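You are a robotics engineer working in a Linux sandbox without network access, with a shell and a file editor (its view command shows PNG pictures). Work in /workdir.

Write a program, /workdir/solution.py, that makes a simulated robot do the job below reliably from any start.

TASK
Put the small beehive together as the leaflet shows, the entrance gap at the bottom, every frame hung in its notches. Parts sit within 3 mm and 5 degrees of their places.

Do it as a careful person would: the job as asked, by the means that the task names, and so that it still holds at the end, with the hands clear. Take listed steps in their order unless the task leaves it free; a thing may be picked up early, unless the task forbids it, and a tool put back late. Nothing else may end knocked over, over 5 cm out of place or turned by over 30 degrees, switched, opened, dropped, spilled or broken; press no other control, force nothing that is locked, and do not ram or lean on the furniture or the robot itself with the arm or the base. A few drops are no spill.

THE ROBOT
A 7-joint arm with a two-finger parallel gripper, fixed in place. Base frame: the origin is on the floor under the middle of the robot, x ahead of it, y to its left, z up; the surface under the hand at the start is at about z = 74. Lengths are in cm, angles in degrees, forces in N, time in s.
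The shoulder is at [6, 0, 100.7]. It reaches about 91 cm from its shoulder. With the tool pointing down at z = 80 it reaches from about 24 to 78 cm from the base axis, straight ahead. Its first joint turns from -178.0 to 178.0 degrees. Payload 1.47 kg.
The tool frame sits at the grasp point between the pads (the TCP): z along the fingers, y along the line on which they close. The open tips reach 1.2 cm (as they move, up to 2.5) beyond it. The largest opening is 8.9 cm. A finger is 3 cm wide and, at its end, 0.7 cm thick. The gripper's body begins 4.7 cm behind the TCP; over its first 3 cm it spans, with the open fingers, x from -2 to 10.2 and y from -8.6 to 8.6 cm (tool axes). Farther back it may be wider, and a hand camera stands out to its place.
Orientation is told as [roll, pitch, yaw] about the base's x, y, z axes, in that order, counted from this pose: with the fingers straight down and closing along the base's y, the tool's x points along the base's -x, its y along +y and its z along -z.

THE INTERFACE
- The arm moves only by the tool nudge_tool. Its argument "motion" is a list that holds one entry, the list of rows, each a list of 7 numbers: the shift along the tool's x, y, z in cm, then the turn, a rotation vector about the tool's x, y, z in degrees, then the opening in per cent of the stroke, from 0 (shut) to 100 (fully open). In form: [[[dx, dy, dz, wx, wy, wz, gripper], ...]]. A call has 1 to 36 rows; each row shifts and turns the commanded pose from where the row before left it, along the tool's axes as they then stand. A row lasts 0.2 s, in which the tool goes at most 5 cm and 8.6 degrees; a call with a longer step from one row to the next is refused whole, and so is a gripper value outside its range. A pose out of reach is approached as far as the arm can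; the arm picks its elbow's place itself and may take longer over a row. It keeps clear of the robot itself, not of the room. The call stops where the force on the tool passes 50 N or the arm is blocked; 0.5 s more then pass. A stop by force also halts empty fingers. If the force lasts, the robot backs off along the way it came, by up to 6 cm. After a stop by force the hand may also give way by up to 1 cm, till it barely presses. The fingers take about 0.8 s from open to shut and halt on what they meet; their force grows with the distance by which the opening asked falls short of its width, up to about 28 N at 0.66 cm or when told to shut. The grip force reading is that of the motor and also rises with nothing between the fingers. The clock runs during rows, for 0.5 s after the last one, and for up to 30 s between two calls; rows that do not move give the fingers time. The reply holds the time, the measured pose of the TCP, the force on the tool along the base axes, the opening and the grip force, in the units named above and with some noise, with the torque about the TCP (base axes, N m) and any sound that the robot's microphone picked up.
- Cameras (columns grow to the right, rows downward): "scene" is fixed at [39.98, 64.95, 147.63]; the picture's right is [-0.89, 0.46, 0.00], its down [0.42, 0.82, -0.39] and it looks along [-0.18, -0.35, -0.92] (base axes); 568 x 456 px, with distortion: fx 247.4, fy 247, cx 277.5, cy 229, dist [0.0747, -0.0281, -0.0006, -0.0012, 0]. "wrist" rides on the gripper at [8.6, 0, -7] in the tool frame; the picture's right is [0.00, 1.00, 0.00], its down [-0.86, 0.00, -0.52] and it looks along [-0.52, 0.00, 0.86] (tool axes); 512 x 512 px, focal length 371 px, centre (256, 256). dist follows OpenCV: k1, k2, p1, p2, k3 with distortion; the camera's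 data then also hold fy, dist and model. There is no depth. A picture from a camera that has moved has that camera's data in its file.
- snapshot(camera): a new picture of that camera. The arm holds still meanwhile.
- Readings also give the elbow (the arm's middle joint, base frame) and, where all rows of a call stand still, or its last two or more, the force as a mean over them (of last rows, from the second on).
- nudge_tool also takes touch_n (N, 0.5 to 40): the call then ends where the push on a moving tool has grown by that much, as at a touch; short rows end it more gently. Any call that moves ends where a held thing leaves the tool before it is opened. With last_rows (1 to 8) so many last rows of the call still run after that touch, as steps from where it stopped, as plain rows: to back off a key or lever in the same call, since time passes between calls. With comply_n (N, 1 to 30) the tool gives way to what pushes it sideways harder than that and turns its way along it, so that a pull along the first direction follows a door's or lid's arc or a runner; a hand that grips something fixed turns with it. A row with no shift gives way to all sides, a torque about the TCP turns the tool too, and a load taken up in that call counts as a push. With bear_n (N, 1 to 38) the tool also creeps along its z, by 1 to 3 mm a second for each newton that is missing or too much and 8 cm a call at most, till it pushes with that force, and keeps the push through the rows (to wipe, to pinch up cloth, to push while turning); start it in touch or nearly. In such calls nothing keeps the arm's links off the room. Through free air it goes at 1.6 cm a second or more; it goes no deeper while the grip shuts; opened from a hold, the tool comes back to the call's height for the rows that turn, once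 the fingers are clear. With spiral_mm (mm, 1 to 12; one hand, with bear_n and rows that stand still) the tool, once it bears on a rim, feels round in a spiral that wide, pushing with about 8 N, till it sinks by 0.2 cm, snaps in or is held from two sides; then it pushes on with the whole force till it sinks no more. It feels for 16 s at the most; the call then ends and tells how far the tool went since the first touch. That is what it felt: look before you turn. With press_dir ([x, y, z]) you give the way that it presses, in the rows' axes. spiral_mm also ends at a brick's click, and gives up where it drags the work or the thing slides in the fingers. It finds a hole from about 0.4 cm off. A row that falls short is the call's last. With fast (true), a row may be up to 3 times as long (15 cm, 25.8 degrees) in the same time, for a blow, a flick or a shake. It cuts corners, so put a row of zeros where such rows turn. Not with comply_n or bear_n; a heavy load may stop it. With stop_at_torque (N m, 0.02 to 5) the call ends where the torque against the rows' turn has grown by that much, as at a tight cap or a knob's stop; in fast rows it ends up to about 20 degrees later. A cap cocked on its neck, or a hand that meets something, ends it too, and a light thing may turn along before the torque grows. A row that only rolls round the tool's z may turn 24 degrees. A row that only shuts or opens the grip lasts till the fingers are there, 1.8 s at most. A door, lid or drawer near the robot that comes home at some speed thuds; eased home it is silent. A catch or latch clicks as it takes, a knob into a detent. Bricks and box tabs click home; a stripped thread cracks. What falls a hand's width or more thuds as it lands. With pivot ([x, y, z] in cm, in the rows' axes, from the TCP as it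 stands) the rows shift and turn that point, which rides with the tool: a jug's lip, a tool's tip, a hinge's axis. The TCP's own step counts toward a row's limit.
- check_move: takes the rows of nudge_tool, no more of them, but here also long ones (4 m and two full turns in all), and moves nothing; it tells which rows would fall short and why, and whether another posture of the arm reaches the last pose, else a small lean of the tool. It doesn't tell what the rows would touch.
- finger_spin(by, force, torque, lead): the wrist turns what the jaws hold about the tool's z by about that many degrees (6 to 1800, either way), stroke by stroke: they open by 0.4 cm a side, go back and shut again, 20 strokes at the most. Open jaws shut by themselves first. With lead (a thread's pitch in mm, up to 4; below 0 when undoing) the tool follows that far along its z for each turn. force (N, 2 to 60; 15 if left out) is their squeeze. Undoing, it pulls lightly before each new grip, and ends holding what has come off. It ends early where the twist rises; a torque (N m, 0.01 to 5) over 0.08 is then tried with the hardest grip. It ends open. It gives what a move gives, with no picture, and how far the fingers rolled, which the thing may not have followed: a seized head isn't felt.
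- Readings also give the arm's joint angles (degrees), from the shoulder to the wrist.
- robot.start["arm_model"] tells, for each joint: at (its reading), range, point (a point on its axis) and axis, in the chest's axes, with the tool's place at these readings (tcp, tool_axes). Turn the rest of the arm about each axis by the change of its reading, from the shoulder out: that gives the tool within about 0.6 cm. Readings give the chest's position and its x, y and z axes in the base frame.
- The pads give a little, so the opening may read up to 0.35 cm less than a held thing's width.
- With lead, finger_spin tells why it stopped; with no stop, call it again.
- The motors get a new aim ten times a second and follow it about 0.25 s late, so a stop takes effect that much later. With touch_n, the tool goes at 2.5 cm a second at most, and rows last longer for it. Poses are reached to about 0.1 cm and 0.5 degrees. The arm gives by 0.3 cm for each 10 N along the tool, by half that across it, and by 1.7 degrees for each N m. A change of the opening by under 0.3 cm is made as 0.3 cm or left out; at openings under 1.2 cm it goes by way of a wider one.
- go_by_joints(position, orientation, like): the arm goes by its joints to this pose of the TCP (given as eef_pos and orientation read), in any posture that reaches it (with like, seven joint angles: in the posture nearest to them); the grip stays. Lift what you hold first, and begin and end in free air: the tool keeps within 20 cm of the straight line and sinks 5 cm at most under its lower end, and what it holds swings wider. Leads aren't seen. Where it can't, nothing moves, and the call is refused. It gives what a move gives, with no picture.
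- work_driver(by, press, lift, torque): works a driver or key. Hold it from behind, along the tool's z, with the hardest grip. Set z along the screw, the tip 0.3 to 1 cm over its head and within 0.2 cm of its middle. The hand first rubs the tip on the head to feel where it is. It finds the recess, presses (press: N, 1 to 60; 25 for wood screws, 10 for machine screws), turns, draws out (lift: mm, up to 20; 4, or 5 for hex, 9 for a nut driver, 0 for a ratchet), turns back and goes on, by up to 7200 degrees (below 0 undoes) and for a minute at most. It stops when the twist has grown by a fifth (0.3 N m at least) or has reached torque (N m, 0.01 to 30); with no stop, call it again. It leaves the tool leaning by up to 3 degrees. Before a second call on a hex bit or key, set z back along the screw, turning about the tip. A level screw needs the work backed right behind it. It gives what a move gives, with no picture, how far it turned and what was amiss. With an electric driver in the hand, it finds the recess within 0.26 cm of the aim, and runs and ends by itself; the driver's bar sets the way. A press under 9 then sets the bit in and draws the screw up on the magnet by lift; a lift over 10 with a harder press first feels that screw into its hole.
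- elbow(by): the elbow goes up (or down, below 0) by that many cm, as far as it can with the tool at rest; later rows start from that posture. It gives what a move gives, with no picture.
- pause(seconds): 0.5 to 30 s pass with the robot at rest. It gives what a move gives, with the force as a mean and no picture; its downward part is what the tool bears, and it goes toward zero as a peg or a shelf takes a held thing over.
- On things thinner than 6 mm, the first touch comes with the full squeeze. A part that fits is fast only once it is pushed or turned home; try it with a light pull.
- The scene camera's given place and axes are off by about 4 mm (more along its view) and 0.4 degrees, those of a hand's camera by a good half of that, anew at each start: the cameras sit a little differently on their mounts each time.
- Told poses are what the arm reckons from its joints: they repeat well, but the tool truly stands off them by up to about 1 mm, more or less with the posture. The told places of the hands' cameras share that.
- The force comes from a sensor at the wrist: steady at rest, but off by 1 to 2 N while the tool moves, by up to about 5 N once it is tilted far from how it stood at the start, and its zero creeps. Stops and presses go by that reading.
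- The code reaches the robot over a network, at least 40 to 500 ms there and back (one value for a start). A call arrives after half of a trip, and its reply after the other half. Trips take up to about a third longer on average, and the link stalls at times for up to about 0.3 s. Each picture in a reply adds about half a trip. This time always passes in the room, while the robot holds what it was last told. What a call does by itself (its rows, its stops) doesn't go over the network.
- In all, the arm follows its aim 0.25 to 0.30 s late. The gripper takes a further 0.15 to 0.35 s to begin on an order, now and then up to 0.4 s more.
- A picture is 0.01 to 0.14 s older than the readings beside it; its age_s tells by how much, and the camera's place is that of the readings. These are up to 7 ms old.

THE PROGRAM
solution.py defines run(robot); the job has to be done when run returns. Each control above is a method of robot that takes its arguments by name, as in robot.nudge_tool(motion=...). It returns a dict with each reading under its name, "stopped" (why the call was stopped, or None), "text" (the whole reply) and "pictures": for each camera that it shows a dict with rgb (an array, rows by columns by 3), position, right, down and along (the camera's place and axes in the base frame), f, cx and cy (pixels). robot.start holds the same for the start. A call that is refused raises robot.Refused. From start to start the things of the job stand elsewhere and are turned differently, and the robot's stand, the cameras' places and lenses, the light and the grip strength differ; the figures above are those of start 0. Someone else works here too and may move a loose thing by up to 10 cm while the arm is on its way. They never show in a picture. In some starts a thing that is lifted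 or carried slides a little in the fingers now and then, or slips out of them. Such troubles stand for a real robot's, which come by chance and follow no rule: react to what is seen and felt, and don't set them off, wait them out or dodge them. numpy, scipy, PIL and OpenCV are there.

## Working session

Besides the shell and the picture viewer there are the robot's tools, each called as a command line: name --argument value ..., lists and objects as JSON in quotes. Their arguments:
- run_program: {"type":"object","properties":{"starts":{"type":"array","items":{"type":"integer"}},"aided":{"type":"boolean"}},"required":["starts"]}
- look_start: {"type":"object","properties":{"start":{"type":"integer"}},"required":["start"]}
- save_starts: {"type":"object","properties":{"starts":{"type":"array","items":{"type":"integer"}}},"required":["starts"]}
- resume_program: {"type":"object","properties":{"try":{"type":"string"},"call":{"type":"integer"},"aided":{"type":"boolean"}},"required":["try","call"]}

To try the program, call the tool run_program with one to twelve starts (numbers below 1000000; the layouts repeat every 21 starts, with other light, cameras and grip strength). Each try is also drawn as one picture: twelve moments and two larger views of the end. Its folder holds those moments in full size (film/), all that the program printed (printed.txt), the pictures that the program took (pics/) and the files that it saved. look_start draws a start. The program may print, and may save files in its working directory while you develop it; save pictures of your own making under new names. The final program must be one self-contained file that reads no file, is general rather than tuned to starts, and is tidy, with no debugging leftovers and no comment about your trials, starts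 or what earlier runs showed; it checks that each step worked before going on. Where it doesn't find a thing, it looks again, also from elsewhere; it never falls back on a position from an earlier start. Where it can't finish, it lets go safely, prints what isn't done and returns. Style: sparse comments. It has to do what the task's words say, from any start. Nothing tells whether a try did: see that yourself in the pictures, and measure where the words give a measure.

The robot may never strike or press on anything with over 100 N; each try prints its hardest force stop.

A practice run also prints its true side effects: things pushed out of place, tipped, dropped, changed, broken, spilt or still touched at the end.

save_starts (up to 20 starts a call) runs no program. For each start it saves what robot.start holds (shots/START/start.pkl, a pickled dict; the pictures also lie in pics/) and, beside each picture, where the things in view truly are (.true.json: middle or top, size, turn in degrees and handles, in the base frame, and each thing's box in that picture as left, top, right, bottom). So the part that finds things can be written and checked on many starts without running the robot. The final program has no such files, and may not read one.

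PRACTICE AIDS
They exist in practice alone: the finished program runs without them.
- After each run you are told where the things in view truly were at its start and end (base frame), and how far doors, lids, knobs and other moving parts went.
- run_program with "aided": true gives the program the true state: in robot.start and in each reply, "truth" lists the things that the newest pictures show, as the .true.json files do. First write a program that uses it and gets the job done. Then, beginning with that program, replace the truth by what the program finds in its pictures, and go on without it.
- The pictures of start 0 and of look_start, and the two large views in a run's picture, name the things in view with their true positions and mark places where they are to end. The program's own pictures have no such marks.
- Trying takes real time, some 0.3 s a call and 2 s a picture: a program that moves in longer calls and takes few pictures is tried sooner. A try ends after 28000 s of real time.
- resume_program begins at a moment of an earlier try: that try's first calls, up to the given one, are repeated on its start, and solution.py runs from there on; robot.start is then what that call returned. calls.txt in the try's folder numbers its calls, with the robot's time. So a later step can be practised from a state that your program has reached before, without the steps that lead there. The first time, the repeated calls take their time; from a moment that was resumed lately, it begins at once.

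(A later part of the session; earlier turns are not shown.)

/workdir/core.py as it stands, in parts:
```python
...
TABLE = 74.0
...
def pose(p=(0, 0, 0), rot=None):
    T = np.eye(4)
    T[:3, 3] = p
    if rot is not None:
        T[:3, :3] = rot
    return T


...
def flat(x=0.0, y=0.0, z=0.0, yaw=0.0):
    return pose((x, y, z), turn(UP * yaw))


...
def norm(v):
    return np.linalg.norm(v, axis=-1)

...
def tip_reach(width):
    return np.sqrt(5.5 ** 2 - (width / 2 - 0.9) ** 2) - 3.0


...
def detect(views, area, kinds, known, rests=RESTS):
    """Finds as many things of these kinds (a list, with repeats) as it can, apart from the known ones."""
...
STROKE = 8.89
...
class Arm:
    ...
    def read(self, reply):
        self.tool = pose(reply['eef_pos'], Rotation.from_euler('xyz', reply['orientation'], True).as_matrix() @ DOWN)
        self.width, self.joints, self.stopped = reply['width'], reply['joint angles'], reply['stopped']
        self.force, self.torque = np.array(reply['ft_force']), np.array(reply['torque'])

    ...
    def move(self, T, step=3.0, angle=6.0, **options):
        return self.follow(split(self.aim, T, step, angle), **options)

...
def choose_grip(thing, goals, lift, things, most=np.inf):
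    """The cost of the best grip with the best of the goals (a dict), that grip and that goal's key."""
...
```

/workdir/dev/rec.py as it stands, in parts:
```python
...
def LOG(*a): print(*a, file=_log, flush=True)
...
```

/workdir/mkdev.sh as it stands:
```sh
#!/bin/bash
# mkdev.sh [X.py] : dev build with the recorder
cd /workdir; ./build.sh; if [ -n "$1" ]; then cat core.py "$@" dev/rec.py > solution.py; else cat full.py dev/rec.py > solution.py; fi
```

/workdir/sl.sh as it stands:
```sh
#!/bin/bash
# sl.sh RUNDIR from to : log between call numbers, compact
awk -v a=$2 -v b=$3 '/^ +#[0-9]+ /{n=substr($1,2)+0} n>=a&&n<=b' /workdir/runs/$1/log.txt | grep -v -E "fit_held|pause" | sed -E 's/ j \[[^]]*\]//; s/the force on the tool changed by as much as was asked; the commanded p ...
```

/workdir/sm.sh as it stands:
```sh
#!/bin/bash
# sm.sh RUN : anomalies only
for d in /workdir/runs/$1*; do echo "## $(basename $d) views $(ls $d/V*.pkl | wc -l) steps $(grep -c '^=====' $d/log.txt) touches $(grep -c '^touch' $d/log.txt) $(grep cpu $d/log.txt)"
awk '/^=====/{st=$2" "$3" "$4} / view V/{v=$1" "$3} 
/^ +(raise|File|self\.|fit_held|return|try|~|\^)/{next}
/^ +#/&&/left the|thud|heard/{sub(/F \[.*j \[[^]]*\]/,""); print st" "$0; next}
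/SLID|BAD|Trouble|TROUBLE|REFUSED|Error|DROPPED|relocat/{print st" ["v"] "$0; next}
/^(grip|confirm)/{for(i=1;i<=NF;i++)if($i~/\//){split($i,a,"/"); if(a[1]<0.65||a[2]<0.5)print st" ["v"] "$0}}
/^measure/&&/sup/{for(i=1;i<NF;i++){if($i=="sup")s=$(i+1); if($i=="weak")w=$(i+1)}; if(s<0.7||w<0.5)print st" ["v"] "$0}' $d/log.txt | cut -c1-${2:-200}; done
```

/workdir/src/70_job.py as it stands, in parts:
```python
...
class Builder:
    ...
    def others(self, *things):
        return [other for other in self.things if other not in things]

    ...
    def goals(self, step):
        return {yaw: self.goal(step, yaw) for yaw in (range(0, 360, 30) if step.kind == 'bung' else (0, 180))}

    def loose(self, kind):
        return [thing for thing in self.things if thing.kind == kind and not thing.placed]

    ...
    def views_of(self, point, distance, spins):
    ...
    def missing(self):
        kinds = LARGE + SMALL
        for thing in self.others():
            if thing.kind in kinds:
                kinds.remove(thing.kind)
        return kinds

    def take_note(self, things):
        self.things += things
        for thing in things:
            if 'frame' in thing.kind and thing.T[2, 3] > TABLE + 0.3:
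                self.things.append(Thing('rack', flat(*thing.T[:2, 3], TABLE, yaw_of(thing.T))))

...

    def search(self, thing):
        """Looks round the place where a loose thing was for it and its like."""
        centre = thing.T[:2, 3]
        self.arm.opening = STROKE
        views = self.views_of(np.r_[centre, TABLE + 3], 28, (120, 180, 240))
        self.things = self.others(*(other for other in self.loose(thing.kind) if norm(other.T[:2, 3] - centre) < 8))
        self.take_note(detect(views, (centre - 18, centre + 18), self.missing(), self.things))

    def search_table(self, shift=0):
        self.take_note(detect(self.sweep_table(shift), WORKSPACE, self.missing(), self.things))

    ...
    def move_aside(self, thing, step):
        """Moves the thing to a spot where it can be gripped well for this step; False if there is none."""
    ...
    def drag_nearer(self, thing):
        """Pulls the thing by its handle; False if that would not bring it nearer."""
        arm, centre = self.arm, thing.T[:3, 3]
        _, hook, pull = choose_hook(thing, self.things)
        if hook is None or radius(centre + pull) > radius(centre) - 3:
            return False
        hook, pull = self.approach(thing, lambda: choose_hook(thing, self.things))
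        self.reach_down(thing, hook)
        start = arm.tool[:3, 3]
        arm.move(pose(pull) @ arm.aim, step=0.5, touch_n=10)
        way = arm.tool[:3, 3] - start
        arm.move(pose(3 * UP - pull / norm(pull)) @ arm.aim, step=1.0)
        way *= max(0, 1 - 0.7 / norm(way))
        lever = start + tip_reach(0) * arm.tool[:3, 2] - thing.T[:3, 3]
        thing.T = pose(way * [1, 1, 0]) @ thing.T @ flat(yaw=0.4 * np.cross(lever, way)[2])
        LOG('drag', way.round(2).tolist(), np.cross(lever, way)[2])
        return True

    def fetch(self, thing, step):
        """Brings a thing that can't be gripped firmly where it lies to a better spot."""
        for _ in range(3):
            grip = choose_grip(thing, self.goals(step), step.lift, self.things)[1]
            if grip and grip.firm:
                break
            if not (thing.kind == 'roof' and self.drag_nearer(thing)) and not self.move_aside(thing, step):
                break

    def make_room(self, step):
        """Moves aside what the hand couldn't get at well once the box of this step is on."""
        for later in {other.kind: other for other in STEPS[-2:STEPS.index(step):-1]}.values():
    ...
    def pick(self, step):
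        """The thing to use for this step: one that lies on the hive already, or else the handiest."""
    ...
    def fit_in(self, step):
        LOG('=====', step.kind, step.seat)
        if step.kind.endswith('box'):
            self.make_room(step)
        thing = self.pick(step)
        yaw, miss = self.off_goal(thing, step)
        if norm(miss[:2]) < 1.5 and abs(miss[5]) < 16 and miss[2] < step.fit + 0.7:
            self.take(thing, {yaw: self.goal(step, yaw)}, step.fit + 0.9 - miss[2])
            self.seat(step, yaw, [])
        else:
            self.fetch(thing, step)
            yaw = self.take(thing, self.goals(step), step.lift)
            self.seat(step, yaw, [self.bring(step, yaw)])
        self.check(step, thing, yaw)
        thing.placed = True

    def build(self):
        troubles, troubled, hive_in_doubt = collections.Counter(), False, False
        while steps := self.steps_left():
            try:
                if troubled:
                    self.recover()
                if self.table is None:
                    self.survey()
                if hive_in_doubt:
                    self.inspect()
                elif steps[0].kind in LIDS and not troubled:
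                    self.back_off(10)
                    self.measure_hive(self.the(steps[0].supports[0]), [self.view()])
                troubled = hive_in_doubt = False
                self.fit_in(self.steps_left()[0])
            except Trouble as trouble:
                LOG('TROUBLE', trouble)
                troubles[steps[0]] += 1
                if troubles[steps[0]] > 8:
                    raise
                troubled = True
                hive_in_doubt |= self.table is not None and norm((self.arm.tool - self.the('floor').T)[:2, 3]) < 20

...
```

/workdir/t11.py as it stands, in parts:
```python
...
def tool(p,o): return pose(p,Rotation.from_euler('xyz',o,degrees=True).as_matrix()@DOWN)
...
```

```bash
cd /workdir; cp -r src src_023; python - <<'E'
import re
p='src/70_job.py'; s=open(p).read()
old=s[s.index("    def search(self, thing):"):s.index("    def search_table(")]
new='''    def search(self, thing):
        """Looks round the place where a loose thing was for it and its like."""
        centre = thing.T[:2, 3]
        self.arm.opening = STROKE
        views = self.views_of(np.r_[centre, TABLE + 3], 28, (120, 180, 240))
        self.things = self.others(*(other for other in self.loose(thing.kind) if norm(other.T[:2, 3] - centre) < 8))
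        self.take_note(detect(views, (centre - 18, centre + 18), self.missing(), self.things))

'''
s=s.replace(old,new)
s=s.replace("arm.move(pose(pull) @ arm.aim, step=0.5, touch_n=10)","arm.move(pose(pull) @ arm.aim, step=0.5, touch_n=20)")
s=s.replace("""        way *= max(0, 1 - 0.7 / norm(way))
        lever = start + tip_reach(0) * arm.tool[:3, 2] - thing.T[:3, 3]
        thing.T = pose(way * [1, 1, 0]) @ thing.T @ flat(yaw=0.4 * np.cross(lever, way)[2])
        LOG('drag', way.round(2).tolist(), np.cross(lever, way)[2])
        return True
""","""        thing.T = pose(way * [0.8, 0.8, 0]) @ thing.T
        LOG('drag', way.round(2).tolist())
        self.search(thing)
        return True
""")
s=s.replace("""    def fetch(self, thing, step):
        \"\"\"Brings a thing that can't be gripped firmly where it lies to a better spot.\"\"\"
        for _ in range(3):
            grip = choose_grip(thing, self.goals(step), step.lift, self.things)[1]
            if grip and grip.firm:
                break
            if not (thing.kind == 'roof' and self.drag_nearer(thing)) and not self.move_aside(thing, step):
                break
""","""    def fetch(self, thing, step):
        \"\"\"Brings a thing that can't be gripped firmly where it lies to a better spot.\"\"\"
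        for _ in range(3):
            grip = choose_grip(thing, self.goals(step), step.lift, self.things)[1]
            if grip and grip.firm:
                break
            if not (thing.kind == 'roof' and self.drag_nearer(thing)) and not self.move_aside(thing, step):
                break
            thing = self.pick(step)
        return thing
""")
s=s.replace("            self.fetch(thing, step)\n","            thing = self.fetch(thing, step)\n")
s=s.replace("troubles[steps[0]] += 1\n","troubles[steps[0]] += 5 if 'was found' in str(trouble) else 1\n")
open(p,'w').write(s)
E
./mkdev.sh; python -c "import solution"
```

```text
(no output)
```

run_program --starts '[21,22,23,24,25,26,27,29,30,32,33,35]'

```text
start 21: the program ran to its end; ended at 586 s after 372 calls; force stops 0; side effects: none; picture: runs/025_start21/film.png
truly, at the start (base frame, cm): hive floor middle [51.4, 34.1, 76.0], turned -41.0 degrees; entrance block middle [43.6, 18.7, 75.4], turned -8.0 degrees; brood box middle [42.3, 56.6, 79.6], turned -38.0 degrees; deep frame middle [25.1, 48.7, 79.2], turned -48.0 degrees; deep frame middle [27.4, 46.2, 79.2], turned -48.0 degrees; deep frame middle [29.7, 43.7, 79.2], turned -48.0 degrees; deep frame middle [31.9, 41.1, 79.2], turned -48.0 degrees; deep frame middle [34.2, 38.6, 79.2], turned -48.0 degrees; queen excluder middle [10.5, 59.9, 74.5], turned 49.0 degrees; honey box middle [73.0, 23.5, 78.2], turned -48.0 degrees; shallow frame middle [55.9, 15.4, 77.4], turned -46.0 degrees; shallow frame middle [58.2, 12.9, 77.4], turned -46.0 degrees; shallow frame middle [60.6, 10.4, 77.4], turned -46.0 degrees; shallow frame middle [62.9, 8.0, 77.4], turned -46.0 degrees; shallow frame middle [65.2, 5.5, 77.4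], turned -46.0 degrees; crown board middle [76.7, -7.6, 74.5], turned 133.0 degrees
truly, at the end (base frame, cm): hive floor middle [51.4, 34.1, 76.0], turned -41.0 degrees; entrance block middle [46.1, 24.2, 74.6], turned -36.0 degrees; brood box middle [42.3, 56.6, 79.6], turned -38.0 degrees; deep frame middle [25.1, 48.7, 79.2], turned -48.0 degrees; deep frame middle [27.4, 46.2, 79.2], turned -48.0 degrees; deep frame middle [29.7, 43.7, 79.2], turned -48.0 degrees; deep frame middle [31.9, 41.1, 79.2], turned -48.0 degrees; deep frame middle [34.2, 38.6, 79.2], turned -48.0 degrees; queen excluder middle [10.5, 59.9, 74.5], turned 49.0 degrees; honey box middle [73.0, 23.5, 78.2], turned -48.0 degrees; shallow frame middle [55.9, 15.4, 77.4], turned -46.0 degrees; shallow frame middle [58.2, 12.9, 77.4], turned -46.0 degrees; shallow frame middle [60.6, 10.4, 77.4], turned -46.0 degrees; shallow frame middle [62.9, 8.0, 77.4], turned -46.0 degrees; shallow frame middle [65.2, 5.5, 77.4], turned -46.0 degrees; crown board middle [76.7, -7.6, 74.5], turned 133.0 degrees
Stopped: no entrance block was found. Not put in place: entrance block, brood box, deep frame, deep frame, deep frame, deep frame, deep frame, excluder, honey box, shallow frame, shallow frame, shallow frame, shallow frame, shallow frame, crown board, bung, roof

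start 22: the program ran to its end; ended at 960 s after 612 calls; force stops 0; side effects: none; picture: runs/025_start22/film.png
truly, at the start (base frame, cm): hive floor middle [49.3, 44.3, 76.0], turned 161.0 degrees; entrance block middle [31.8, 28.6, 75.4], turned 24.0 degrees; brood box middle [29.0, 63.9, 79.6], turned 38.0 degrees; deep frame middle [15.5, 45.1, 79.2], turned -49.0 degrees; deep frame middle [17.7, 42.5, 79.2], turned -49.0 degrees; deep frame middle [19.9, 39.9, 79.2], turned -49.0 degrees; deep frame middle [22.2, 37.4, 79.2], turned -49.0 degrees; deep frame middle [24.4, 34.8, 79.2], turned -49.0 degrees; queen excluder middle [3.3, 57.9, 74.5], turned -43.0 degrees; honey box middle [66.5, 26.5, 78.2], turned -53.0 degrees; shallow frame middle [50.3, 12.3, 77.4], turned -35.0 degrees; shallow frame middle [42.3, 16.1, 76.8], turned -28.0 degrees; shallow frame middle [55.9, 8.4, 77.4], turned -35.0 degrees; shallow frame middle [58.7, 6.5, 77.4], turned -35.0 degrees; shallow frame middle [61.5, 4.6, 77.4], turned -35.0 degrees; crown board middle [73.1, -4.4, 74.5], turned 134.0 degrees
truly, at the end (base frame, cm): hive floor middle [49.3, 44.3, 76.0], turned 161.0 degrees; brood box middle [48.9, 42.9, 82.4], turned -19.0 degrees; honey box middle [48.9, 42.9, 91.3], turned -19.0 degrees; hive roof middle [48.9, 43.0, 97.7], turned 161.0 degrees; leaflet middle [71.2, 55.6, 87.3], turned -46.0 degrees
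The hive is put together.

start 23: the program ran to its end; ended at 808 s after 530 calls; force stops 0; side effects: none; picture: runs/025_start23/film.png
truly, at the start (base frame, cm): hive floor middle [53.7, -12.5, 76.0], turned -7.0 degrees; entrance block middle [32.5, -11.1, 75.4], turned -120.0 degrees; brood box middle [55.5, 10.9, 79.6], turned -101.0 degrees; deep frame middle [31.1, 15.0, 79.2], turned -77.0 degrees; deep frame middle [31.9, 11.7, 79.2], turned -77.0 degrees; deep frame middle [32.7, 8.4, 79.2], turned -77.0 degrees; deep frame middle [33.5, 5.1, 79.2], turned -77.0 degrees; deep frame middle [34.3, 1.8, 79.2], turned -77.0 degrees; queen excluder middle [34.4, 35.8, 74.5], turned -170.0 degrees; honey box middle [59.0, -35.2, 78.2], turned -88.0 degrees; shallow frame middle [33.9, -30.6, 77.4], turned -95.0 degrees; shallow frame middle [33.7, -34.0, 77.4], turned -95.0 degrees; shallow frame middle [33.4, -37.4, 77.4], turned -95.0 degrees; shallow frame middle [33.1, -40.8, 77.4], turned -95.0 degrees; shallow frame middle [32.9, -44.2, 77.4], turned -95.0 degrees; crown board middle [35.1, -59.5, 74.5], turned -107.0 degrees
truly, at the end (base frame, cm): hive floor middle [53.8, -12.5, 76.0], turned -7.0 degrees; brood box middle [53.9, -11.0, 82.4], turned 173.0 degrees; deep frame middle [59.9, -11.7, 83.2], turned 173.0 degrees; deep frame middle [56.9, -11.4, 83.2], turned 173.0 degrees; deep frame middle [50.9, -10.7, 83.2], turned 173.0 degrees; deep frame middle [53.9, -11.0, 83.2], turned 173.0 degrees; queen excluder middle [54.0, -10.9, 88.5], turned 173.0 degrees; honey box middle [54.0, -11.0, 91.3], turned -7.0 degrees; shallow frame middle [33.9, -30.6, 77.4], turned -95.0 degrees; shallow frame middle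 [33.7, -34.0, 77.4], turned -95.0 degrees; shallow frame middle [33.4, -37.4, 77.4], turned -95.0 degrees; shallow frame middle [33.1, -40.8, 77.4], turned -95.0 degrees; shallow frame middle [48.0, -10.2, 92.5], turned 173.0 degrees; crown board middle [35.1, -59.5, 74.5], turned -107.0 degrees; cork bung middle [39.7, 22.3, 75.0], turned 169.0 degrees; hive roof middle [59.5, -59.3, 77.0], turned 97.0 degrees
Stopped: the shallow frame is not in the fingers as planned. Not put in place: shallow frame, shallow frame, shallow frame, shallow frame, crown board, bung, roof

start 24: the program ran to its end; ended at 1252 s after 699 calls; force stops 0; side effects: none; picture: runs/025_start24/film.png
truly, at the start (base frame, cm): hive floor middle [46.5, -11.7, 76.0], turned -93.0 degrees; entrance block middle [32.3, -16.3, 75.4], turned -103.0 degrees; brood box middle [59.5, 9.5, 79.6], turned -90.0 degrees; deep frame middle [40.3, 18.8, 79.2], turned -96.0 degrees; deep frame middle [39.9, 15.4, 79.2], turned -96.0 degrees; deep frame middle [39.5, 12.1, 79.2], turned -96.0 degrees; deep frame middle [39.2, 8.7, 79.2], turned -96.0 degrees; deep frame middle [38.8, 5.3, 79.2], turned -96.0 degrees; queen excluder middle [42.4, 34.7, 74.5], turned 61.0 degrees; honey box middle [58.4, -35.9, 78.2], turned -89.0 degrees; shallow frame middle [41.7, -31.0, 77.4], turned -109.0 degrees; shallow frame middle [40.6, -34.2, 77.4], turned -109.0 degrees; shallow frame middle [39.4, -37.5, 77.4], turned -109.0 degrees; shallow frame middle [38.3, -40.7, 77.4], turned -109.0 degrees; shallow frame middle [37.2, -43.9, 77.4], turned -109.0 degrees; crown board middle [39.6, -61.4, 74.5], turned -87.0 degrees
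truly, at the end (base frame, cm): hive floor middle [45.6, -11.4, 76.0], turned -93.0 degrees; brood box middle [47.1, -11.4, 82.4], turned 87.0 degrees; honey box middle [47.1, -11.4, 91.3], turned -93.0 degrees; hive roof middle [47.2, -11.4, 97.7], turned -93.0 degrees; frame holder middle [39.5, 12.0, 75.1], turned -96.0 degrees
The hive is put together.

start 25: the program ran to its end; ended at 1723 s after 979 calls; force stops 0; side effects: none; picture: runs/025_start25/film.png
truly, at the start (base frame, cm): hive floor middle [49.8, 36.5, 76.0], turned -42.0 degrees; entrance block middle [32.7, 23.5, 75.4], turned -47.0 degrees; brood box middle [38.4, 58.4, 79.6], turned -129.0 degrees; deep frame middle [19.6, 50.2, 79.2], turned -47.0 degrees; deep frame middle [21.9, 47.8, 79.2], turned -47.0 degrees; deep frame middle [24.3, 45.3, 79.2], turned -47.0 degrees; deep frame middle [26.6, 42.8, 79.2], turned -47.0 degrees; deep frame middle [28.9, 40.3, 79.2], turned -47.0 degrees; queen excluder middle [7.4, 65.5, 74.5], turned -44.0 degrees; honey box middle [73.2, 26.8, 78.2], turned -49.0 degrees; shallow frame middle [53.4, 17.2, 77.4], turned -36.0 degrees; shallow frame middle [56.1, 15.2, 77.4], turned -36.0 degrees; shallow frame middle [58.9, 13.2, 77.4], turned -36.0 degrees; shallow frame middle [61.6, 11.2, 77.4], turned -36.0 degrees; shallow frame middle [64.4, 9.2, 77.4], turned -36.0 degrees; crown board middle [72.5, -2.5, 74.5], turned -45.0 degrees
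truly, at the end (base frame, cm): brood box middle [51.1, 37.4, 82.4], turned 137.0 degrees; honey box middle [51.1, 37.4, 91.3], turned -43.0 degrees; crown board middle [50.1, 36.2, 96.1], turned -43.0 degrees; hive roof middle [51.6, 37.8, 98.5], turned -43.0 degrees
Stopped: the fingers did not get down beside the roof. Not put in place: roof

start 26: the program ran to its end; ended at 1055 s after 625 calls; force stops 0; side effects: none; picture: runs/025_start26/film.png
truly, at the start (base frame, cm): hive floor middle [56.6, -16.4, 76.0], turned -88.0 degrees; entrance block middle [39.7, -21.9, 75.4], turned 101.0 degrees; brood box middle [64.8, 7.5, 79.6], turned -87.0 degrees; deep frame middle [37.0, 12.9, 79.2], turned -69.0 degrees; deep frame middle [38.2, 9.7, 79.2], turned -69.0 degrees; deep frame middle [39.4, 6.5, 79.2], turned -69.0 degrees; deep frame middle [40.7, 3.4, 79.2], turned -69.0 degrees; deep frame middle [41.9, 0.2, 79.2], turned -69.0 degrees; queen excluder middle [37.7, 30.2, 74.5], turned 80.0 degrees; honey box middle [62.3, -41.8, 78.2], turned 82.0 degrees; shallow frame middle [40.0, -33.2, 77.4], turned -92.0 degrees; shallow frame middle [39.9, -36.6, 77.4], turned -92.0 degrees; shallow frame middle [39.8, -40.0, 77.4], turned -92.0 degrees; shallow frame middle [39.7, -43.4, 77.4], turned -92.0 degrees; shallow frame middle [39.6, -46.8, 77.4], turned -92.0 degrees; crown board middle [40.3, -64.1, 74.5], turned 80.0 degrees
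truly, at the end (base frame, cm): hive floor middle [56.7, -16.4, 76.0], turned -88.0 degrees; brood box middle [58.2, -16.3, 82.4], turned 92.0 degrees; honey box middle [58.2, -16.2, 91.3], turned 92.0 degrees; hive roof middle [58.2, -16.2, 97.7], turned -88.0 degrees; leaflet middle [84.4, -25.5, 87.3], turned -90.0 degrees
The hive is put together.

start 27: the program ran to its end; ended at 1012 s after 678 calls; force stops 0; side effects: none; picture: runs/025_start27/film.png
truly, at the start (base frame, cm): hive floor middle [49.3, 32.1, 76.0], turned -48.0 degrees; entrance block middle [36.2, 20.6, 75.4], turned -21.0 degrees; brood box middle [34.9, 53.1, 79.6], turned -47.0 degrees; deep frame middle [17.9, 40.9, 79.2], turned -33.0 degrees; deep frame middle [20.8, 39.1, 79.2], turned -33.0 degrees; deep frame middle [23.6, 37.2, 79.2], turned -33.0 degrees; deep frame middle [26.5, 35.4, 79.2], turned -33.0 degrees; deep frame middle [29.3, 33.5, 79.2], turned -33.0 degrees; queen excluder middle [8.3, 53.2, 74.5], turned -48.0 degrees; honey box middle [74.5, 22.8, 78.2], turned -32.0 degrees; shallow frame middle [55.0, 14.2, 77.4], turned -74.0 degrees; shallow frame middle [55.9, 11.0, 77.4], turned -74.0 degrees; shallow frame middle [56.9, 7.7, 77.4], turned -74.0 degrees; shallow frame middle [57.8, 4.5, 77.4], turned -74.0 degrees; shallow frame middle [58.8, 1.2, 77.4], turned -74.0 degrees; crown board middle [74.2, -11.9, 74.5], turned -130.0 degrees
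truly, at the end (base frame, cm): hive floor middle [49.4, 32.2, 76.0], turned -48.0 degrees; entrance block middle [45.7, 28.9, 76.5], turned -48.0 degrees; brood box middle [50.5, 33.3, 82.4], turned 132.0 degrees; honey box middle [50.5, 33.4, 91.3], turned -48.0 degrees; hive roof middle [50.5, 33.4, 97.7], turned -48.0 degrees; leaflet middle [76.3, 52.2, 87.3], turned -45.0 degrees
The hive is put together.

start 29: the program ran to its end; ended at 1004 s after 606 calls; force stops 0; side effects: none; picture: runs/025_start29/film.png
truly, at the start (base frame, cm): hive floor middle [61.1, -8.3, 76.0], turned 27.0 degrees; entrance block middle [42.6, -15.5, 75.4], turned -114.0 degrees; brood box middle [61.9, 18.2, 79.6], turned 170.0 degrees; deep frame middle [39.5, 13.4, 79.2], turned -88.0 degrees; deep frame middle [39.6, 10.0, 79.2], turned -88.0 degrees; deep frame middle [39.8, 6.6, 79.2], turned -88.0 degrees; deep frame middle [39.9, 3.2, 79.2], turned -88.0 degrees; deep frame middle [40.0, -0.2, 79.2], turned -88.0 degrees; queen excluder middle [39.3, 32.4, 74.5], turned 103.0 degrees; honey box middle [56.4, -33.0, 78.2], turned -91.0 degrees; shallow frame middle [38.8, -29.1, 77.4], turned -90.0 degrees; shallow frame middle [38.8, -32.5, 77.4], turned -90.0 degrees; shallow frame middle [38.8, -35.9, 77.4], turned -90.0 degrees; shallow frame middle [38.7, -39.3, 77.4], turned -90.0 degrees; shallow frame middle [38.7, -42.7, 77.4], turned -90.0 degrees; crown board middle [42.3, -57.8, 74.5], turned -62.0 degrees
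truly, at the end (base frame, cm): hive floor middle [61.1, -8.3, 76.0], turned 27.0 degrees; brood box middle [60.4, -7.0, 82.4], turned -153.0 degrees; honey box middle [60.4, -7.0, 91.3], turned 27.0 degrees; hive roof middle [60.3, -7.1, 97.7], turned 27.0 degrees; leaflet middle [85.2, -21.8, 87.3], turned -91.0 degrees
The hive is put together.

start 30: the program ran to its end; ended at 1153 s after 670 calls; force stops 0; side effects: none; picture: runs/025_start30/film.png
truly, at the start (base frame, cm): hive floor middle [51.6, 24.0, 76.0], turned -44.0 degrees; entrance block middle [36.2, 15.2, 75.4], turned 107.0 degrees; brood box middle [42.2, 50.1, 79.6], turned -25.0 degrees; deep frame middle [22.6, 38.1, 79.2], turned -48.0 degrees; deep frame middle [24.9, 35.6, 79.2], turned -48.0 degrees; deep frame middle [27.2, 33.0, 79.2], turned -48.0 degrees; deep frame middle [29.5, 30.5, 79.2], turned -48.0 degrees; deep frame middle [31.7, 28.0, 79.2], turned -48.0 degrees; queen excluder middle [10.7, 53.8, 74.5], turned 72.0 degrees; honey box middle [74.7, 16.2, 78.2], turned -44.0 degrees; shallow frame middle [58.1, 8.3, 77.4], turned -53.0 degrees; shallow frame middle [60.2, 5.6, 77.4], turned -53.0 degrees; shallow frame middle [62.2, 2.9, 77.4], turned -53.0 degrees; shallow frame middle [64.2, 0.2, 77.4], turned -53.0 degrees; shallow frame middle [66.3, -2.6, 77.4], turned -53.0 degrees; crown board middle [75.0, -18.1, 74.5], turned 131.0 degrees
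truly, at the end (base frame, cm): hive floor middle [51.6, 24.0, 76.0], turned -44.0 degrees; brood box middle [52.6, 25.2, 82.4], turned -44.0 degrees; honey box middle [52.6, 25.2, 91.3], turned -44.0 degrees; hive roof middle [52.6, 25.3, 97.7], turned -44.0 degrees
The hive is put together.

start 32: the program ran to its end; ended at 1037 s after 553 calls; force stops 0; side effects: none; picture: runs/025_start32/film.png
truly, at the start (base frame, cm): hive floor middle [51.6, -10.1, 76.0], turned -88.0 degrees; entrance block middle [36.5, -12.4, 75.4], turned 68.0 degrees; brood box middle [60.8, 15.0, 79.6], turned 167.0 degrees; deep frame middle [39.5, 16.3, 79.2], turned -90.0 degrees; deep frame middle [39.5, 12.9, 79.2], turned -90.0 degrees; deep frame middle [39.5, 9.5, 79.2], turned -90.0 degrees; deep frame middle [39.5, 6.1, 79.2], turned -90.0 degrees; deep frame middle [39.5, 2.7, 79.2], turned -90.0 degrees; queen excluder middle [40.0, 30.7, 74.5], turned -89.0 degrees; honey box middle [59.5, -32.2, 78.2], turned -90.0 degrees; shallow frame middle [40.1, -30.2, 77.4], turned -96.0 degrees; shallow frame middle [39.7, -33.6, 77.4], turned -96.0 degrees; shallow frame middle [39.4, -37.0, 77.4], turned -96.0 degrees; shallow frame middle [39.0, -40.3, 77.4], turned -96.0 degrees; shallow frame middle [38.6, -43.7, 77.4], turned -96.0 degrees; crown board middle [41.6, -58.3, 74.5], turned -25.0 degrees
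truly, at the end (base frame, cm): hive floor middle [51.5, -10.3, 76.0], turned -89.0 degrees; entrance block middle [46.6, -10.3, 76.5], turned 91.0 degrees; brood box middle [52.9, -10.2, 82.4], turned 91.0 degrees; deep frame middle [53.0, -16.2, 83.2], turned -89.0 degrees; deep frame middle [52.9, -13.2, 83.2], turned -89.0 degrees; deep frame middle [52.9, -10.2, 83.2], turned -89.0 degrees; deep frame middle [52.9, -7.2, 83.2], turned -89.0 degrees; deep frame middle [52.8, -4.2, 83.2], turned -89.0 degrees; queen excluder middle [52.9, -10.2, 88.5], turned 91.0 degrees; honey box middle [52.9, -10.1, 91.3], turned -89.0 degrees; shallow frame middle [40.1, -30.2, 77.4], turned -96.0 degrees; shallow frame middle [39.7, -33.6, 77.4], turned -96.0 degrees; shallow frame middle [39.4, -37.0, 77.4], turned -96.0 degrees; shallow frame middle [39.0, -40.3, 77.4], turned -96.0 degrees; shallow frame middle [38.6, -43.7, 77.4], turned -96.0 degrees; crown board middle [41.6, -58.3, 74.5], turned -25.0 degrees
Stopped: the brood box is not where it was. Not put in place: excluder, honey box, shallow frame, shallow frame, shallow frame, shallow frame, shallow frame, crown board, bung, roof

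start 33: the program ran to its end; ended at 992 s after 637 calls; force stops 0; side effects: none; picture: runs/025_start33/film.png
truly, at the start (base frame, cm): hive floor middle [63.0, -6.4, 76.0], turned 110.0 degrees; entrance block middle [41.1, -8.7, 75.4], turned -57.0 degrees; brood box middle [78.7, 27.0, 79.6], turned 41.0 degrees; deep frame middle [38.5, 18.0, 79.2], turned -73.0 degrees; deep frame middle [39.4, 14.8, 79.2], turned -73.0 degrees; deep frame middle [40.4, 11.5, 79.2], turned -73.0 degrees; deep frame middle [41.4, 8.3, 79.2], turned -73.0 degrees; deep frame middle [42.4, 5.0, 79.2], turned -73.0 degrees; queen excluder middle [35.9, 38.4, 74.5], turned 95.0 degrees; honey box middle [59.5, -30.5, 78.2], turned -90.0 degrees; shallow frame middle [39.2, -19.8, 77.4], turned -95.0 degrees; shallow frame middle [38.9, -23.2, 77.4], turned -95.0 degrees; shallow frame middle [38.6, -26.6, 77.4], turned -95.0 degrees; shallow frame middle [38.3, -29.9, 77.4], turned -95.0 degrees; shallow frame middle [38.0, -33.3, 77.4], turned -95.0 degrees; crown board middle [40.0, -47.3, 74.5], turned -90.0 degrees
truly, at the end (base frame, cm): hive floor middle [63.0, -6.4, 76.0], turned 110.0 degrees; brood box middle [61.7, -7.0, 82.4], turned 110.0 degrees; honey box middle [61.7, -7.0, 91.3], turned -70.0 degrees; hive roof middle [61.7, -6.9, 97.7], turned -70.0 degrees; leaflet middle [85.9, -12.0, 87.3], turned -90.0 degrees
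The hive is put together.

start 35: the program ran to its end; ended at 994 s after 634 calls; force stops 0; side effects: none; picture: runs/025_start35/film.png
truly, at the start (base frame, cm): hive floor middle [45.4, -9.1, 76.0], turned 101.0 degrees; entrance block middle [29.0, -7.2, 75.4], turned 113.0 degrees; brood box middle [59.9, 19.9, 79.6], turned 90.0 degrees; deep frame middle [32.0, 19.6, 79.2], turned -65.0 degrees; deep frame middle [33.4, 16.5, 79.2], turned -65.0 degrees; deep frame middle [34.9, 13.4, 79.2], turned -65.0 degrees; deep frame middle [36.3, 10.4, 79.2], turned -65.0 degrees; deep frame middle [37.7, 7.3, 79.2], turned -65.0 degrees; queen excluder middle [33.0, 39.9, 74.5], turned 93.0 degrees; honey box middle [55.6, -30.3, 78.2], turned -177.0 degrees; shallow frame middle [32.2, -23.4, 77.4], turned -91.0 degrees; shallow frame middle [32.2, -26.8, 77.4], turned -91.0 degrees; shallow frame middle [32.2, -30.2, 77.4], turned -91.0 degrees; shallow frame middle [32.1, -33.6, 77.4], turned -91.0 degrees; shallow frame middle [32.1, -37.0, 77.4], turned -91.0 degrees; crown board middle [45.0, -53.5, 74.5], turned -83.0 degrees
truly, at the end (base frame, cm): hive floor middle [45.5, -9.1, 76.0], turned 101.0 degrees; brood box middle [44.1, -9.5, 82.4], turned -79.0 degrees; honey box middle [44.1, -9.5, 91.3], turned 101.0 degrees; hive roof middle [44.1, -9.4, 97.7], turned -79.0 degrees; frame holder middle [34.8, 13.4, 75.1], turned -65.0 degrees
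The hive is put together.
```

```bash
cd /workdir; ./sm.sh 025 150 | grep -E "^##|TROUBLE|DROPPED|left the|thud|BAD|Error" | awk '{k=$0; sub(/\[#[0-9]+ V[0-9]+\]/,"",k); if(k==p){n++}else{if(n)print "   (x"n+1")"; n=0; print}; p=k}' | cut -c1-170
```

```text
## 025_start21 views 80 steps 4 touches 0 cpu 39
entrance block (0,    #83 nudge 7 154.9 [47.57, 28.84, 87.83] [0.0, 0.0, 143.5]  ['heard: thud', 'stopped in row 7: the held thing left the tool; the 
entrance block (0, [#81 V017] TROUBLE the way was cut short (stopped in row 7: the held thing left the tool; the commanded pose is now the measured on
entrance block (0, [#81 V017] DROPPED entrance block [47.6 28.8 87.8]
entrance block (0, [#115 V024] TROUBLE the entrance block is not where it was
entrance block (0, [#249 V053] TROUBLE no entrance block was found
   (x2)
## 025_start22 views 113 steps 17 touches 17 cpu 49
## 025_start23 views 94 steps 21 touches 10 cpu 46
honey box (0, [#313 V060] TROUBLE the fingers missed the honey box
honey box (0, [#337 V064] TROUBLE the honey box is not where it was
shallow frame (-3, [#409 V077] TROUBLE the shallow frame is not in the fingers as planned
   (x9)
## 025_start24 views 132 steps 19 touches 21 cpu 51
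brood box (0, [#137 V028] check brood box [-0.69, -0.35, 0.01, -0.13, -0.13, -1.11] BAD
brood box (0, [#137 V028] TROUBLE the brood box is not at its place
brood box (0, [#177 V037] check brood box [-0.57, -0.13, 0.04, -0.1, -0.13, 1.19] BAD
brood box (0, [#177 V037] TROUBLE the brood box is not at its place
## 025_start25 views 190 steps 28 touches 34 cpu 66
bung (0, 0, [#537 V102] tap 0.31 BAD
bung (0, 0, [#557 V105] TROUBLE the bung is not at its place
bung (0, 0, [#596 V114] TROUBLE the crown board is not where it was
roof (0, 0, [#722 V138] check roof [-0.68, 0.3, 0.01, -1.01, 0.17, -1.2] BAD
roof (0, 0, [#722 V138] TROUBLE the roof is not at its place
roof (0, 0, [#817 V161] TROUBLE the roof does not go down
roof (0, 0, [#842 V165] TROUBLE the fingers did not get down beside the roof
   (x7)
## 025_start26 views 118 steps 17 touches 17 cpu 47
## 025_start27 views 126 steps 19 touches 17 cpu 52
brood box (0,    #132 nudge 31 205.8 [32.56, 47.58, 114.52] [-0.1, 0.0, -66.2]  ['heard: thud', 'stopped in row 9: the held thing left the tool; the c
brood box (0, [#130 V026] TROUBLE the way was cut short (stopped in row 9: the held thing left the tool; the commanded pose is now the measured one)
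brood box (0, [#130 V026] DROPPED brood box [ 32.5  47.6 114.5]
brood box (0, [#152 V030] TROUBLE the brood box is not where it was
## 025_start29 views 114 steps 17 touches 17 cpu 49
## 025_start30 views 125 steps 19 touches 17 cpu 52
brood box (0, [#126 V025] TROUBLE the fingers missed the brood box
brood box (0, [#149 V029] TROUBLE the brood box is not where it was
## 025_start32 views 109 steps 16 touches 10 cpu 51
entrance block (0,    #87 nudge 6 168.3 [44.67, -11.0, 87.7] [0.4, 0.0, 86.7]  ['heard: thud', 'stopped in row 6: the held thing left the tool; the co
entrance block (0, [#85 V017] TROUBLE the way was cut short (stopped in row 6: the held thing left the tool; the commanded pose is now the measured on
entrance block (0, [#85 V017] DROPPED entrance block [ 44.7 -11.   87.8]
entrance block (0, [#119 V024] TROUBLE the entrance block is not where it was
honey box (0, [#402 V078] check honey box [-0.11, 0.38, 0.01, 0.0, 0.44, -1.23] BAD
honey box (0, [#402 V078] TROUBLE the honey box is not at its place
excluder (0, 0, [#416 V081] TROUBLE there is no room to take the excluder
excluder (0, 0, [#430 V084] TROUBLE the brood box is not where it was
excluder (0, 0, [#444 V087] TROUBLE there is no room to take the excluder
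   (x2)
excluder (0, 0, [#472 V093] TROUBLE the brood box is not where it was
   (x2)
excluder (0, 0, [#502 V099] TROUBLE there is no room to take the excluder
excluder (0, 0, [#518 V102] TROUBLE the brood box is not where it was
excluder (0, 0, [#534 V105] TROUBLE there is no room to take the excluder
excluder (0, 0, [#550 V108] TROUBLE the brood box is not where it was
## 025_start33 views 119 steps 19 touches 17 cpu 50
bung (0, 0,    #535 nudge 18 841.1 [62.93, 24.94, 104.19] [-0.1, 0.0, -161.7]  ['heard: thud', 'stopped in row 10: the held thing left the tool; the c
bung (0, 0, [#533 V099] TROUBLE the way was cut short (stopped in row 10: the held thing left the tool; the commanded pose is now the measured one)
bung (0, 0, [#533 V099] DROPPED bung [ 63.   24.9 104.2]
bung (0, 0, [#553 V103] TROUBLE the bung is not where it was
## 025_start35 views 117 steps 17 touches 17 cpu 50
```

```bash
cd /workdir; ./sl.sh 025_start24 112 215 190 | cut -c1-190
```

```text
#113 view V023
confirm brood box 170 0.97/0.91 [-0.03, 0.02, -0.02, -0.11, -0.12, -0.13]
#114 5 217.2 [66.38, 9.53, 88.26] [0.0, 0.2, -89.9] F [0.2, 0.4, -4.4] [-0.06, -0.26, 0.01] w 1.41 25.4 
#115 28 224.2 [41.26, -11.41, 99.53] [0.2, 0.0, 86.8] F [0.1, 0.8, -4.6] [-0.11, 0.28, 0.0] w 1.41 25.0 
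#116 go_by  225.4 [41.26, -11.51, 99.57] [0.0, 0.1, 86.8] F [-0.2, 0.4, -4.5] [-0.04, 0.25, 0.02] w 1.41 24.7 
#117 2 226.7 [41.26, -11.45, 93.6] [-0.1, 0.1, 86.8] F [0.0, 0.4, -4.3] [-0.04, 0.28, 0.02] w 1.41 25.5 
#119 view V024
grip brood box 173 0.96/0.90 [0.01, 0.01, -0.01, -0.4, -0.09, -0.02] 
measure floor sup 1.00 weak 1.00 n 221 col 0.93 [0.0, -0.03, 0.02, -0.01, -0.01, -0.09] [48.01, -11.81, 74.0]
#120 2 229.7 [41.22, -11.46, 91.06] [-0.5, 0.2, 86.8] F [0.2, 0.5, -4.1] [-0.06, 0.29, 0.02] w 1.41 24.6 
#121 5 231.4 [41.24, -11.47, 88.99] [-0.5, 0.2, 86.8] F [-0.2, 0.7, -4.0] [-0.08, 0.26, 0.02] w 1.41 25.1 
#123 view V025
grip brood box 153 0.96/0.90 [-0.01, -0.01, -0.0, -0.02, -0.03, 0.02] 
measure floor sup 0.95 weak 0.91 n 335 col 0.81 [0.02, 0.02, 0.04, -0.02, -0.04, -0.02] [48.03, -11.83, 74.03]
#124 2 234.6 [41.17, -11.45, 88.75] [-0.4, 0.2, 86.8] F [0.3, 0.6, -4.2] [-0.06, 0.32, 0.02] w 1.41 25.4 
#125 2 235.7 [41.31, -11.51, 88.8] [-0.4, 0.2, 86.8] F [0.3, 0.3, -4.1] [-0.02, 0.31, 0.01] w 1.41 24.2 
   settle [1.3, 0.7] [-0.05, 0.02, -0.0] [0.1, 0.1, 0.0]
#126 22 239.0 [41.24, -11.5, 87.76] [-0.4, 0.2, 86.9] F [0.0, 0.6, -4.1] [-0.03, 0.29, 0.05] w 1.41 25.1 ["stopped in row 13: TOUCH on the row's line, as far along as the tool got"]
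#128 view V026
grip brood box 173 0.97/0.91 [0.03, 0.0, 0.0, -0.06, -0.02, 0.04] 
touch [0.03, -0.01, 0.69, -0.19, 0.1, 0.1] [0.1, 0.8, -4.3] [-0.04, 0.29, 0.04]
#129 2 254.8 [40.94, -10.64, 86.95] [-0.5, 0.4, 85.7] F [-5.1, -1.4, 6.2] [-0.12, 0.33, -0.07] w 1.41 24.8 ['mean force: [-0.6, 0.45, 3.68]', 'the tool went since the first touch: [-0.35, 0.
#130 7 256.5 [40.93, -10.63, 86.95] [-0.5, 0.4, 85.8] F [-1.6, -1.1, -0.5] [-0.06, 0.22, -0.07] w 1.41 24.9 ["stopped in row 5: TOUCH on the row's line, as far along as the tool got"]
#132 view V027
grip brood box 156 0.95/0.82 [-0.01, -0.04, -0.01, 0.46, -0.0, 0.05] 
touch [-0.67, -0.22, -0.08, 0.37, -0.1, -1.04] [-3.5, -1.2, -0.5] [-0.02, 0.24, -0.04]
#133 1 260.5 [40.96, -10.62, 86.97] [-0.7, 0.4, 85.8] F [0.0, 0.7, 0.1] [-0.09, 0.0, 0.02] w 2.08 0.0 ['mean force: [-0.01, 0.63, -0.72]']
#134 7 262.7 [41.1, -10.55, 90.92] [-0.6, 0.4, 86.3] F [-0.2, 0.7, 0.1] [-0.11, -0.03, 0.01] w 2.08 0.2 
#135 4 264.3 [41.11, -10.56, 99.97] [-0.7, 0.4, 86.3] F [0.5, 0.7, -0.3] [-0.11, 0.08, 0.01] w 3.97 0.1 
#137 view V028
measure brood box sup 0.95 weak 0.91 n 601 col 0.85 [-0.69, -0.35, 0.01, -0.13, -0.13, -1.11] [47.72, -11.12, 76.81]
check brood box [-0.69, -0.35, 0.01, -0.13, -0.13, -1.11] BAD
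TROUBLE the brood box is not at its place
#139 5 269.7 [41.07, -10.62, 103.91] [-0.6, 0.4, 86.2] F [0.1, 0.7, -0.1] [-0.11, 0.02, 0.01] w 3.97 0.0 
#140 7 272.5 [48.05, -11.92, 103.95] [0.1, 0.1, 44.1] F [0.1, 0.8, 0.3] [-0.12, 0.02, 0.02] w 8.9 0.0 
#141 1 273.7 [48.06, -11.89, 99.96] [0.2, 0.2, 44.2] F [0.1, 0.9, -0.1] [-0.13, 0.01, 0.02] w 8.9 0.0 
#143 view V029
#144 18 279.9 [48.03, -11.92, 99.99] [0.1, -0.2, 164.2] F [0.7, 0.7, -0.2] [-0.11, 0.1, 0.01] w 8.9 0.1 
#145 1 280.9 [48.03, -11.92, 99.99] [0.1, -0.2, 164.1] F [0.6, 0.8, 0.1] [-0.11, 0.09, 0.01] w 8.9 0.1 ['mean force: [0.46, 0.58, -0.02]']
#147 view V030
#148 18 287.1 [48.0, -11.89, 99.97] [-0.3, 0.1, -75.8] F [0.3, 0.8, -0.2] [-0.12, 0.04, 0.01] w 8.9 0.0 
#149 1 288.1 [48.0, -11.89, 99.97] [-0.3, 0.1, -76.0] F [0.4, 0.9, -0.1] [-0.13, 0.05, 0.02] w 8.9 0.1 ['mean force: [0.31, 0.87, -0.12]']
#151 view V031
measure floor sup 0.64 weak 0.52 n 221 col 0.62 [0.23, -0.37, -0.15, -0.12, 0.02, -1.07] [47.64, -12.04, 73.84]
===== brood box (0, 0, 2.8)
plan brood box 1.0 3.4 [0.0, -6.8, 10.3, 0.0, 0.0, 180.0]
#152 28 298.4 [41.02, -10.69, 100.0] [0.2, 0.0, 85.7] F [0.6, 0.8, 0.2] [-0.12, 0.1, 0.01] w 3.17 0.1 
#153 1 299.4 [41.01, -10.6, 98.17] [0.3, 0.0, 85.9] F [0.5, 1.1, -0.1] [-0.15, 0.06, 0.01] w 3.17 0.1 
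#155 view V032
measure brood box sup 0.98 weak 0.97 n 577 col 0.85 [0.03, 0.04, 0.01, 0.02, -0.0, -0.0] [47.75, -11.15, 76.82]
#156 2 304.3 [41.0, -10.7, 92.15] [0.3, 0.0, 85.9] F [0.3, 0.9, -0.2] [-0.13, 0.04, 0.01] w 3.17 0.0 
#157 2 305.5 [40.99, -10.68, 91.08] [0.3, 0.0, 85.8] F [0.2, 0.6, -0.1] [-0.09, 0.03, 0.01] w 3.17 0.0 
   settle [0.7] [0.0, 0.05, 0.05] [0.2, 0.1, 0.0]
#158 20 310.6 [41.02, -10.69, 87.14] [0.3, 0.0, 85.8] F [0.2, 0.8, -0.2] [-0.12, 0.02, 0.02] w 3.17 0.0 
   down 0.01 None
#159 1 312.2 [41.01, -10.69, 87.13] [0.3, 0.0, 85.8] F [0.0, 1.0, -0.5] [-0.25, 0.16, -0.05] w 1.41 25.6 ['mean force: [0.2, 0.74, -0.25]']
#161 view V033
confirm brood box 172 0.97/0.91 [-0.0, 0.02, -0.02, 0.22, -0.15, -0.02]
#162 3 315.6 [40.97, -10.65, 89.22] [0.5, 0.0, 85.9] F [0.4, 0.4, -4.5] [-0.04, 0.31, 0.0] w 1.41 24.1 
#164 view V034
grip brood box 175 0.97/0.90 [0.0, 0.02, 0.01, -0.89, 0.01, -0.06] 
measure floor sup 0.85 weak 0.66 n 167 col 0.80 [0.17, -0.3, -0.03, -0.01, -0.01, 0.09] [47.33, -12.19, 73.95]
#165 2 318.6 [40.59, -11.84, 88.71] [-0.6, -0.2, 85.9] F [0.5, 0.4, -4.8] [-0.06, 0.32, 0.0] w 1.41 24.7 
   settle [0.5] [-0.03, 0.03, 0.08] [0.1, 0.2, 0.1]
#166 21 322.0 [40.58, -11.77, 87.67] [-0.6, -0.5, 85.9] F [0.5, 0.3, -1.4] [0.1, 0.27, -0.03] w 1.41 24.9 ["stopped in row 13: TOUCH on the row's line, as far along as the tool got"]
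#168 view V035
grip brood box 209 0.96/0.88 [-0.02, 0.0, 0.07, 0.18, -3.51, -0.0] SLID
touch [-0.63, 0.05, 0.55, 0.11, 4.02, 0.1] [0.4, 1.2, -2.4] [0.11, 0.35, 0.01]
#169 2 336.7 [40.43, -11.2, 87.04] [-0.8, 1.6, 87.0] F [0.2, 0.2, -1.6] [0.0, 0.31, 0.06] w 1.41 25.1 ['mean force: [-0.22, 1.76, 3.33]', 'the tool went since the first touch: [-0.17, 0.58, 
#170 7 338.5 [40.42, -11.21, 87.04] [-0.7, 1.6, 87.0] F [-0.6, 1.1, -2.7] [-0.2, 0.33, -0.05] w 1.41 25.3 ["stopped in row 5: TOUCH on the row's line, as far along as the tool got"]
#172 view V036
grip brood box 197 0.97/0.89 [0.02, -0.03, -0.12, -0.14, 1.67, -0.01] SLID
touch [-0.66, -0.1, 0.02, 0.17, 0.25, 1.19] [-0.1, 1.0, -2.6] [-0.28, 0.41, -0.04]
#173 1 341.9 [40.46, -11.24, 87.06] [-0.8, 1.7, 87.0] F [0.1, 1.0, -0.2] [-0.15, 0.01, 0.01] w 2.08 0.1 ['mean force: [0.11, 0.91, -0.94]']
#174 7 344.2 [40.49, -11.26, 91.0] [-0.8, 1.7, 87.0] F [0.1, 0.9, 0.0] [-0.13, 0.01, 0.0] w 2.08 0.0 
#175 4 345.8 [40.5, -11.26, 100.05] [-0.8, 1.7, 87.0] F [0.0, 0.9, -0.3] [-0.14, 0.01, 0.0] w 3.97 0.0 
#177 view V037
measure brood box sup 0.98 weak 0.96 n 631 col 0.86 [-0.57, -0.13, 0.04, -0.1, -0.13, 1.19] [47.25, -11.61, 76.84]
check brood box [-0.57, -0.13, 0.04, -0.1, -0.13, 1.19] BAD
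TROUBLE the brood box is not at its place
#179 5 351.1 [40.5, -11.22, 104.06] [-0.8, 1.7, 87.0] F [0.3, 0.9, -0.2] [-0.15, 0.03, 0.0] w 3.97 0.1 
#180 7 354.2 [47.42, -12.26, 104.01] [0.1, 0.0, 43.5] F [-0.2, 0.8, -0.5] [-0.13, -0.01, 0.01] w 8.9 0.1 
#181 go_by  355.5 [47.31, -12.19, 104.03] [0.1, 0.1, 43.6] F [0.1, 0.7, -0.4] [-0.1, 0.01, 0.01] w 8.9 0.0 
#182 1 356.5 [47.38, -12.22, 100.06] [0.1, 0.1, 43.6] F [0.1, 0.9, -0.6] [-0.13, 0.02, 0.01] w 8.9 0.1 
#184 view V038
#185 17 362.6 [47.35, -12.22, 100.02] [0.2, 0.0, 163.5] F [0.2, 0.8, -0.3] [-0.13, 0.03, 0.01] w 8.9 0.1 
#186 1 363.6 [47.35, -12.23, 100.02] [0.2, 0.0, 163.3] F [0.0, 0.8, -0.3] [-0.13, 0.01, 0.01] w 8.9 0.0 ['mean force: [0.1, 0.83, -0.39]']
#188 view V039
#189 18 369.8 [47.33, -12.21, 100.02] [-0.1, -0.1, -76.3] F [0.3, 1.0, -0.6] [-0.14, 0.05, 0.01] w 8.9 0.0 
#190 go_by  371.1 [47.34, -12.17, 100.01] [-0.1, -0.1, -76.4] F [-0.1, 0.6, -0.4] [-0.09, -0.01, 0.01] w 8.9 0.2 
#191 1 372.1 [47.34, -12.21, 100.02] [-0.1, -0.1, -76.4] F [0.0, 0.7, -0.3] [-0.11, -0.01, 0.01] w 8.9 0.1 ['mean force: [0.17, 0.78, -0.41]']
#193 view V040
measure floor sup 0.96 weak 0.95 n 319 col 0.67 [-0.57, -0.27, 0.08, 0.82, 0.31, 1.15] [47.1, -11.61, 74.07]
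===== brood box (0, 0, 2.8)
plan brood box 0.9 3.4 [0.0, -6.8, 10.3, 0.0, 0.0, 180.0]
#194 28 382.0 [40.49, -11.32, 100.0] [-0.2, 0.2, 87.0] F [0.2, 0.5, -0.3] [-0.08, 0.02, -0.01] w 3.2 0.1 
#195 go_by  383.4 [40.53, -11.29, 99.99] [-0.1, 0.2, 87.0] F [0.1, 0.7, -0.3] [-0.11, 0.0, 0.0] w 3.2 0.2 
#196 1 384.4 [40.47, -11.24, 98.19] [0.1, 0.1, 87.0] F [0.1, 0.8, -0.3] [-0.12, 0.01, 0.01] w 3.2 0.0 
#198 view V041
measure brood box sup 0.97 weak 0.96 n 583 col 0.83 [-0.0, 0.01, -0.03, -0.01, 0.02, -0.01] [47.25, -11.61, 76.82]
#199 3 389.4 [40.46, -11.25, 92.12] [0.1, 0.1, 87.0] F [-0.3, 1.1, -0.1] [-0.17, -0.06, 0.0] w 3.2 0.0 
#200 2 390.6 [40.5, -11.25, 91.16] [0.1, 0.1, 87.0] F [-0.2, 0.9, -0.5] [-0.13, -0.03, 0.0] w 3.2 0.0 
   settle [0.2] [-0.02, 0.01, -0.03] [-0.0, 0.0, -0.1]
#201 21 395.6 [40.46, -11.26, 87.1] [0.1, 0.1, 87.0] F [0.1, 0.8, -0.4] [-0.12, 0.01, 0.0] w 3.2 0.1 
   down -0.03 None
#202 1 397.1 [40.47, -11.26, 87.12] [0.1, 0.1, 87.0] F [-0.2, 0.5, 0.0] [-0.01, -0.06, 0.03] w 1.41 25.3 ['mean force: [0.18, 0.86, -0.07]']
#204 view V042
confirm brood box 147 0.96/0.82 [-0.0, 0.0, 0.0, 0.08, -0.02, -0.07]
#205 3 400.4 [40.43, -11.26, 89.18] [0.6, 0.1, 87.0] F [-0.1, 0.9, -4.6] [-0.12, 0.27, 0.01] w 1.41 24.8 
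#207 view V043
grip brood box 155 0.95/0.91 [0.01, -0.02, 0.0, -0.09, -0.04, -0.02] 
measure floor sup 0.95 weak 0.93 n 177 col 0.89 [-0.07, -0.04, -0.03, -0.02, -0.01, -0.01] [47.07, -11.53, 73.96]
#208 2 403.4 [40.31, -11.18, 88.9] [0.1, 0.2, 87.0] F [-0.1, 0.9, -4.0] [-0.12, 0.26, 0.01] w 1.41 25.2 
   settle [0.6] [-0.04, 0.02, -0.09] [0.1, -0.2, 0.0]
#209 23 407.9 [40.27, -11.25, 87.14] [-0.3, 0.1, 87.1] F [-0.6, 1.1, -2.1] [-0.02, 0.04, 0.08] w 1.41 25.2 ["stopped in row 19: TOUCH on the row's line, as far along as the tool got"]
#211 view V044
grip brood box 175 0.97/0.90 [-0.05, 0.04, 0.0, -0.3, -0.04, 0.02] 
touch [0.01, -0.02, 0.04, -0.11, -0.01, 0.11] [-0.1, 0.9, -2.4] [-0.06, 0.11, 0.02]
#212 1 411.1 [40.3, -11.25, 87.17] [-0.3, 0.2, 87.1] F [0.3, 1.1, -0.3] [-0.18, 0.04, 0.01] w 2.08 0.1 ['mean force: [-0.07, 0.99, -0.87]']
#213 7 413.3 [40.28, -11.23, 91.16] [-0.3, 0.2, 87.1] F [-0.1, 0.6, -0.3] [-0.09, -0.01, 0.01] w 2.08 0.1 
#214 4 414.9 [40.21, -11.23, 100.13] [-0.3, 0.2, 87.1] F [0.1, 0.7, 0.0] [-0.1, 0.03, 0.01] w 3.97 0.1 
```

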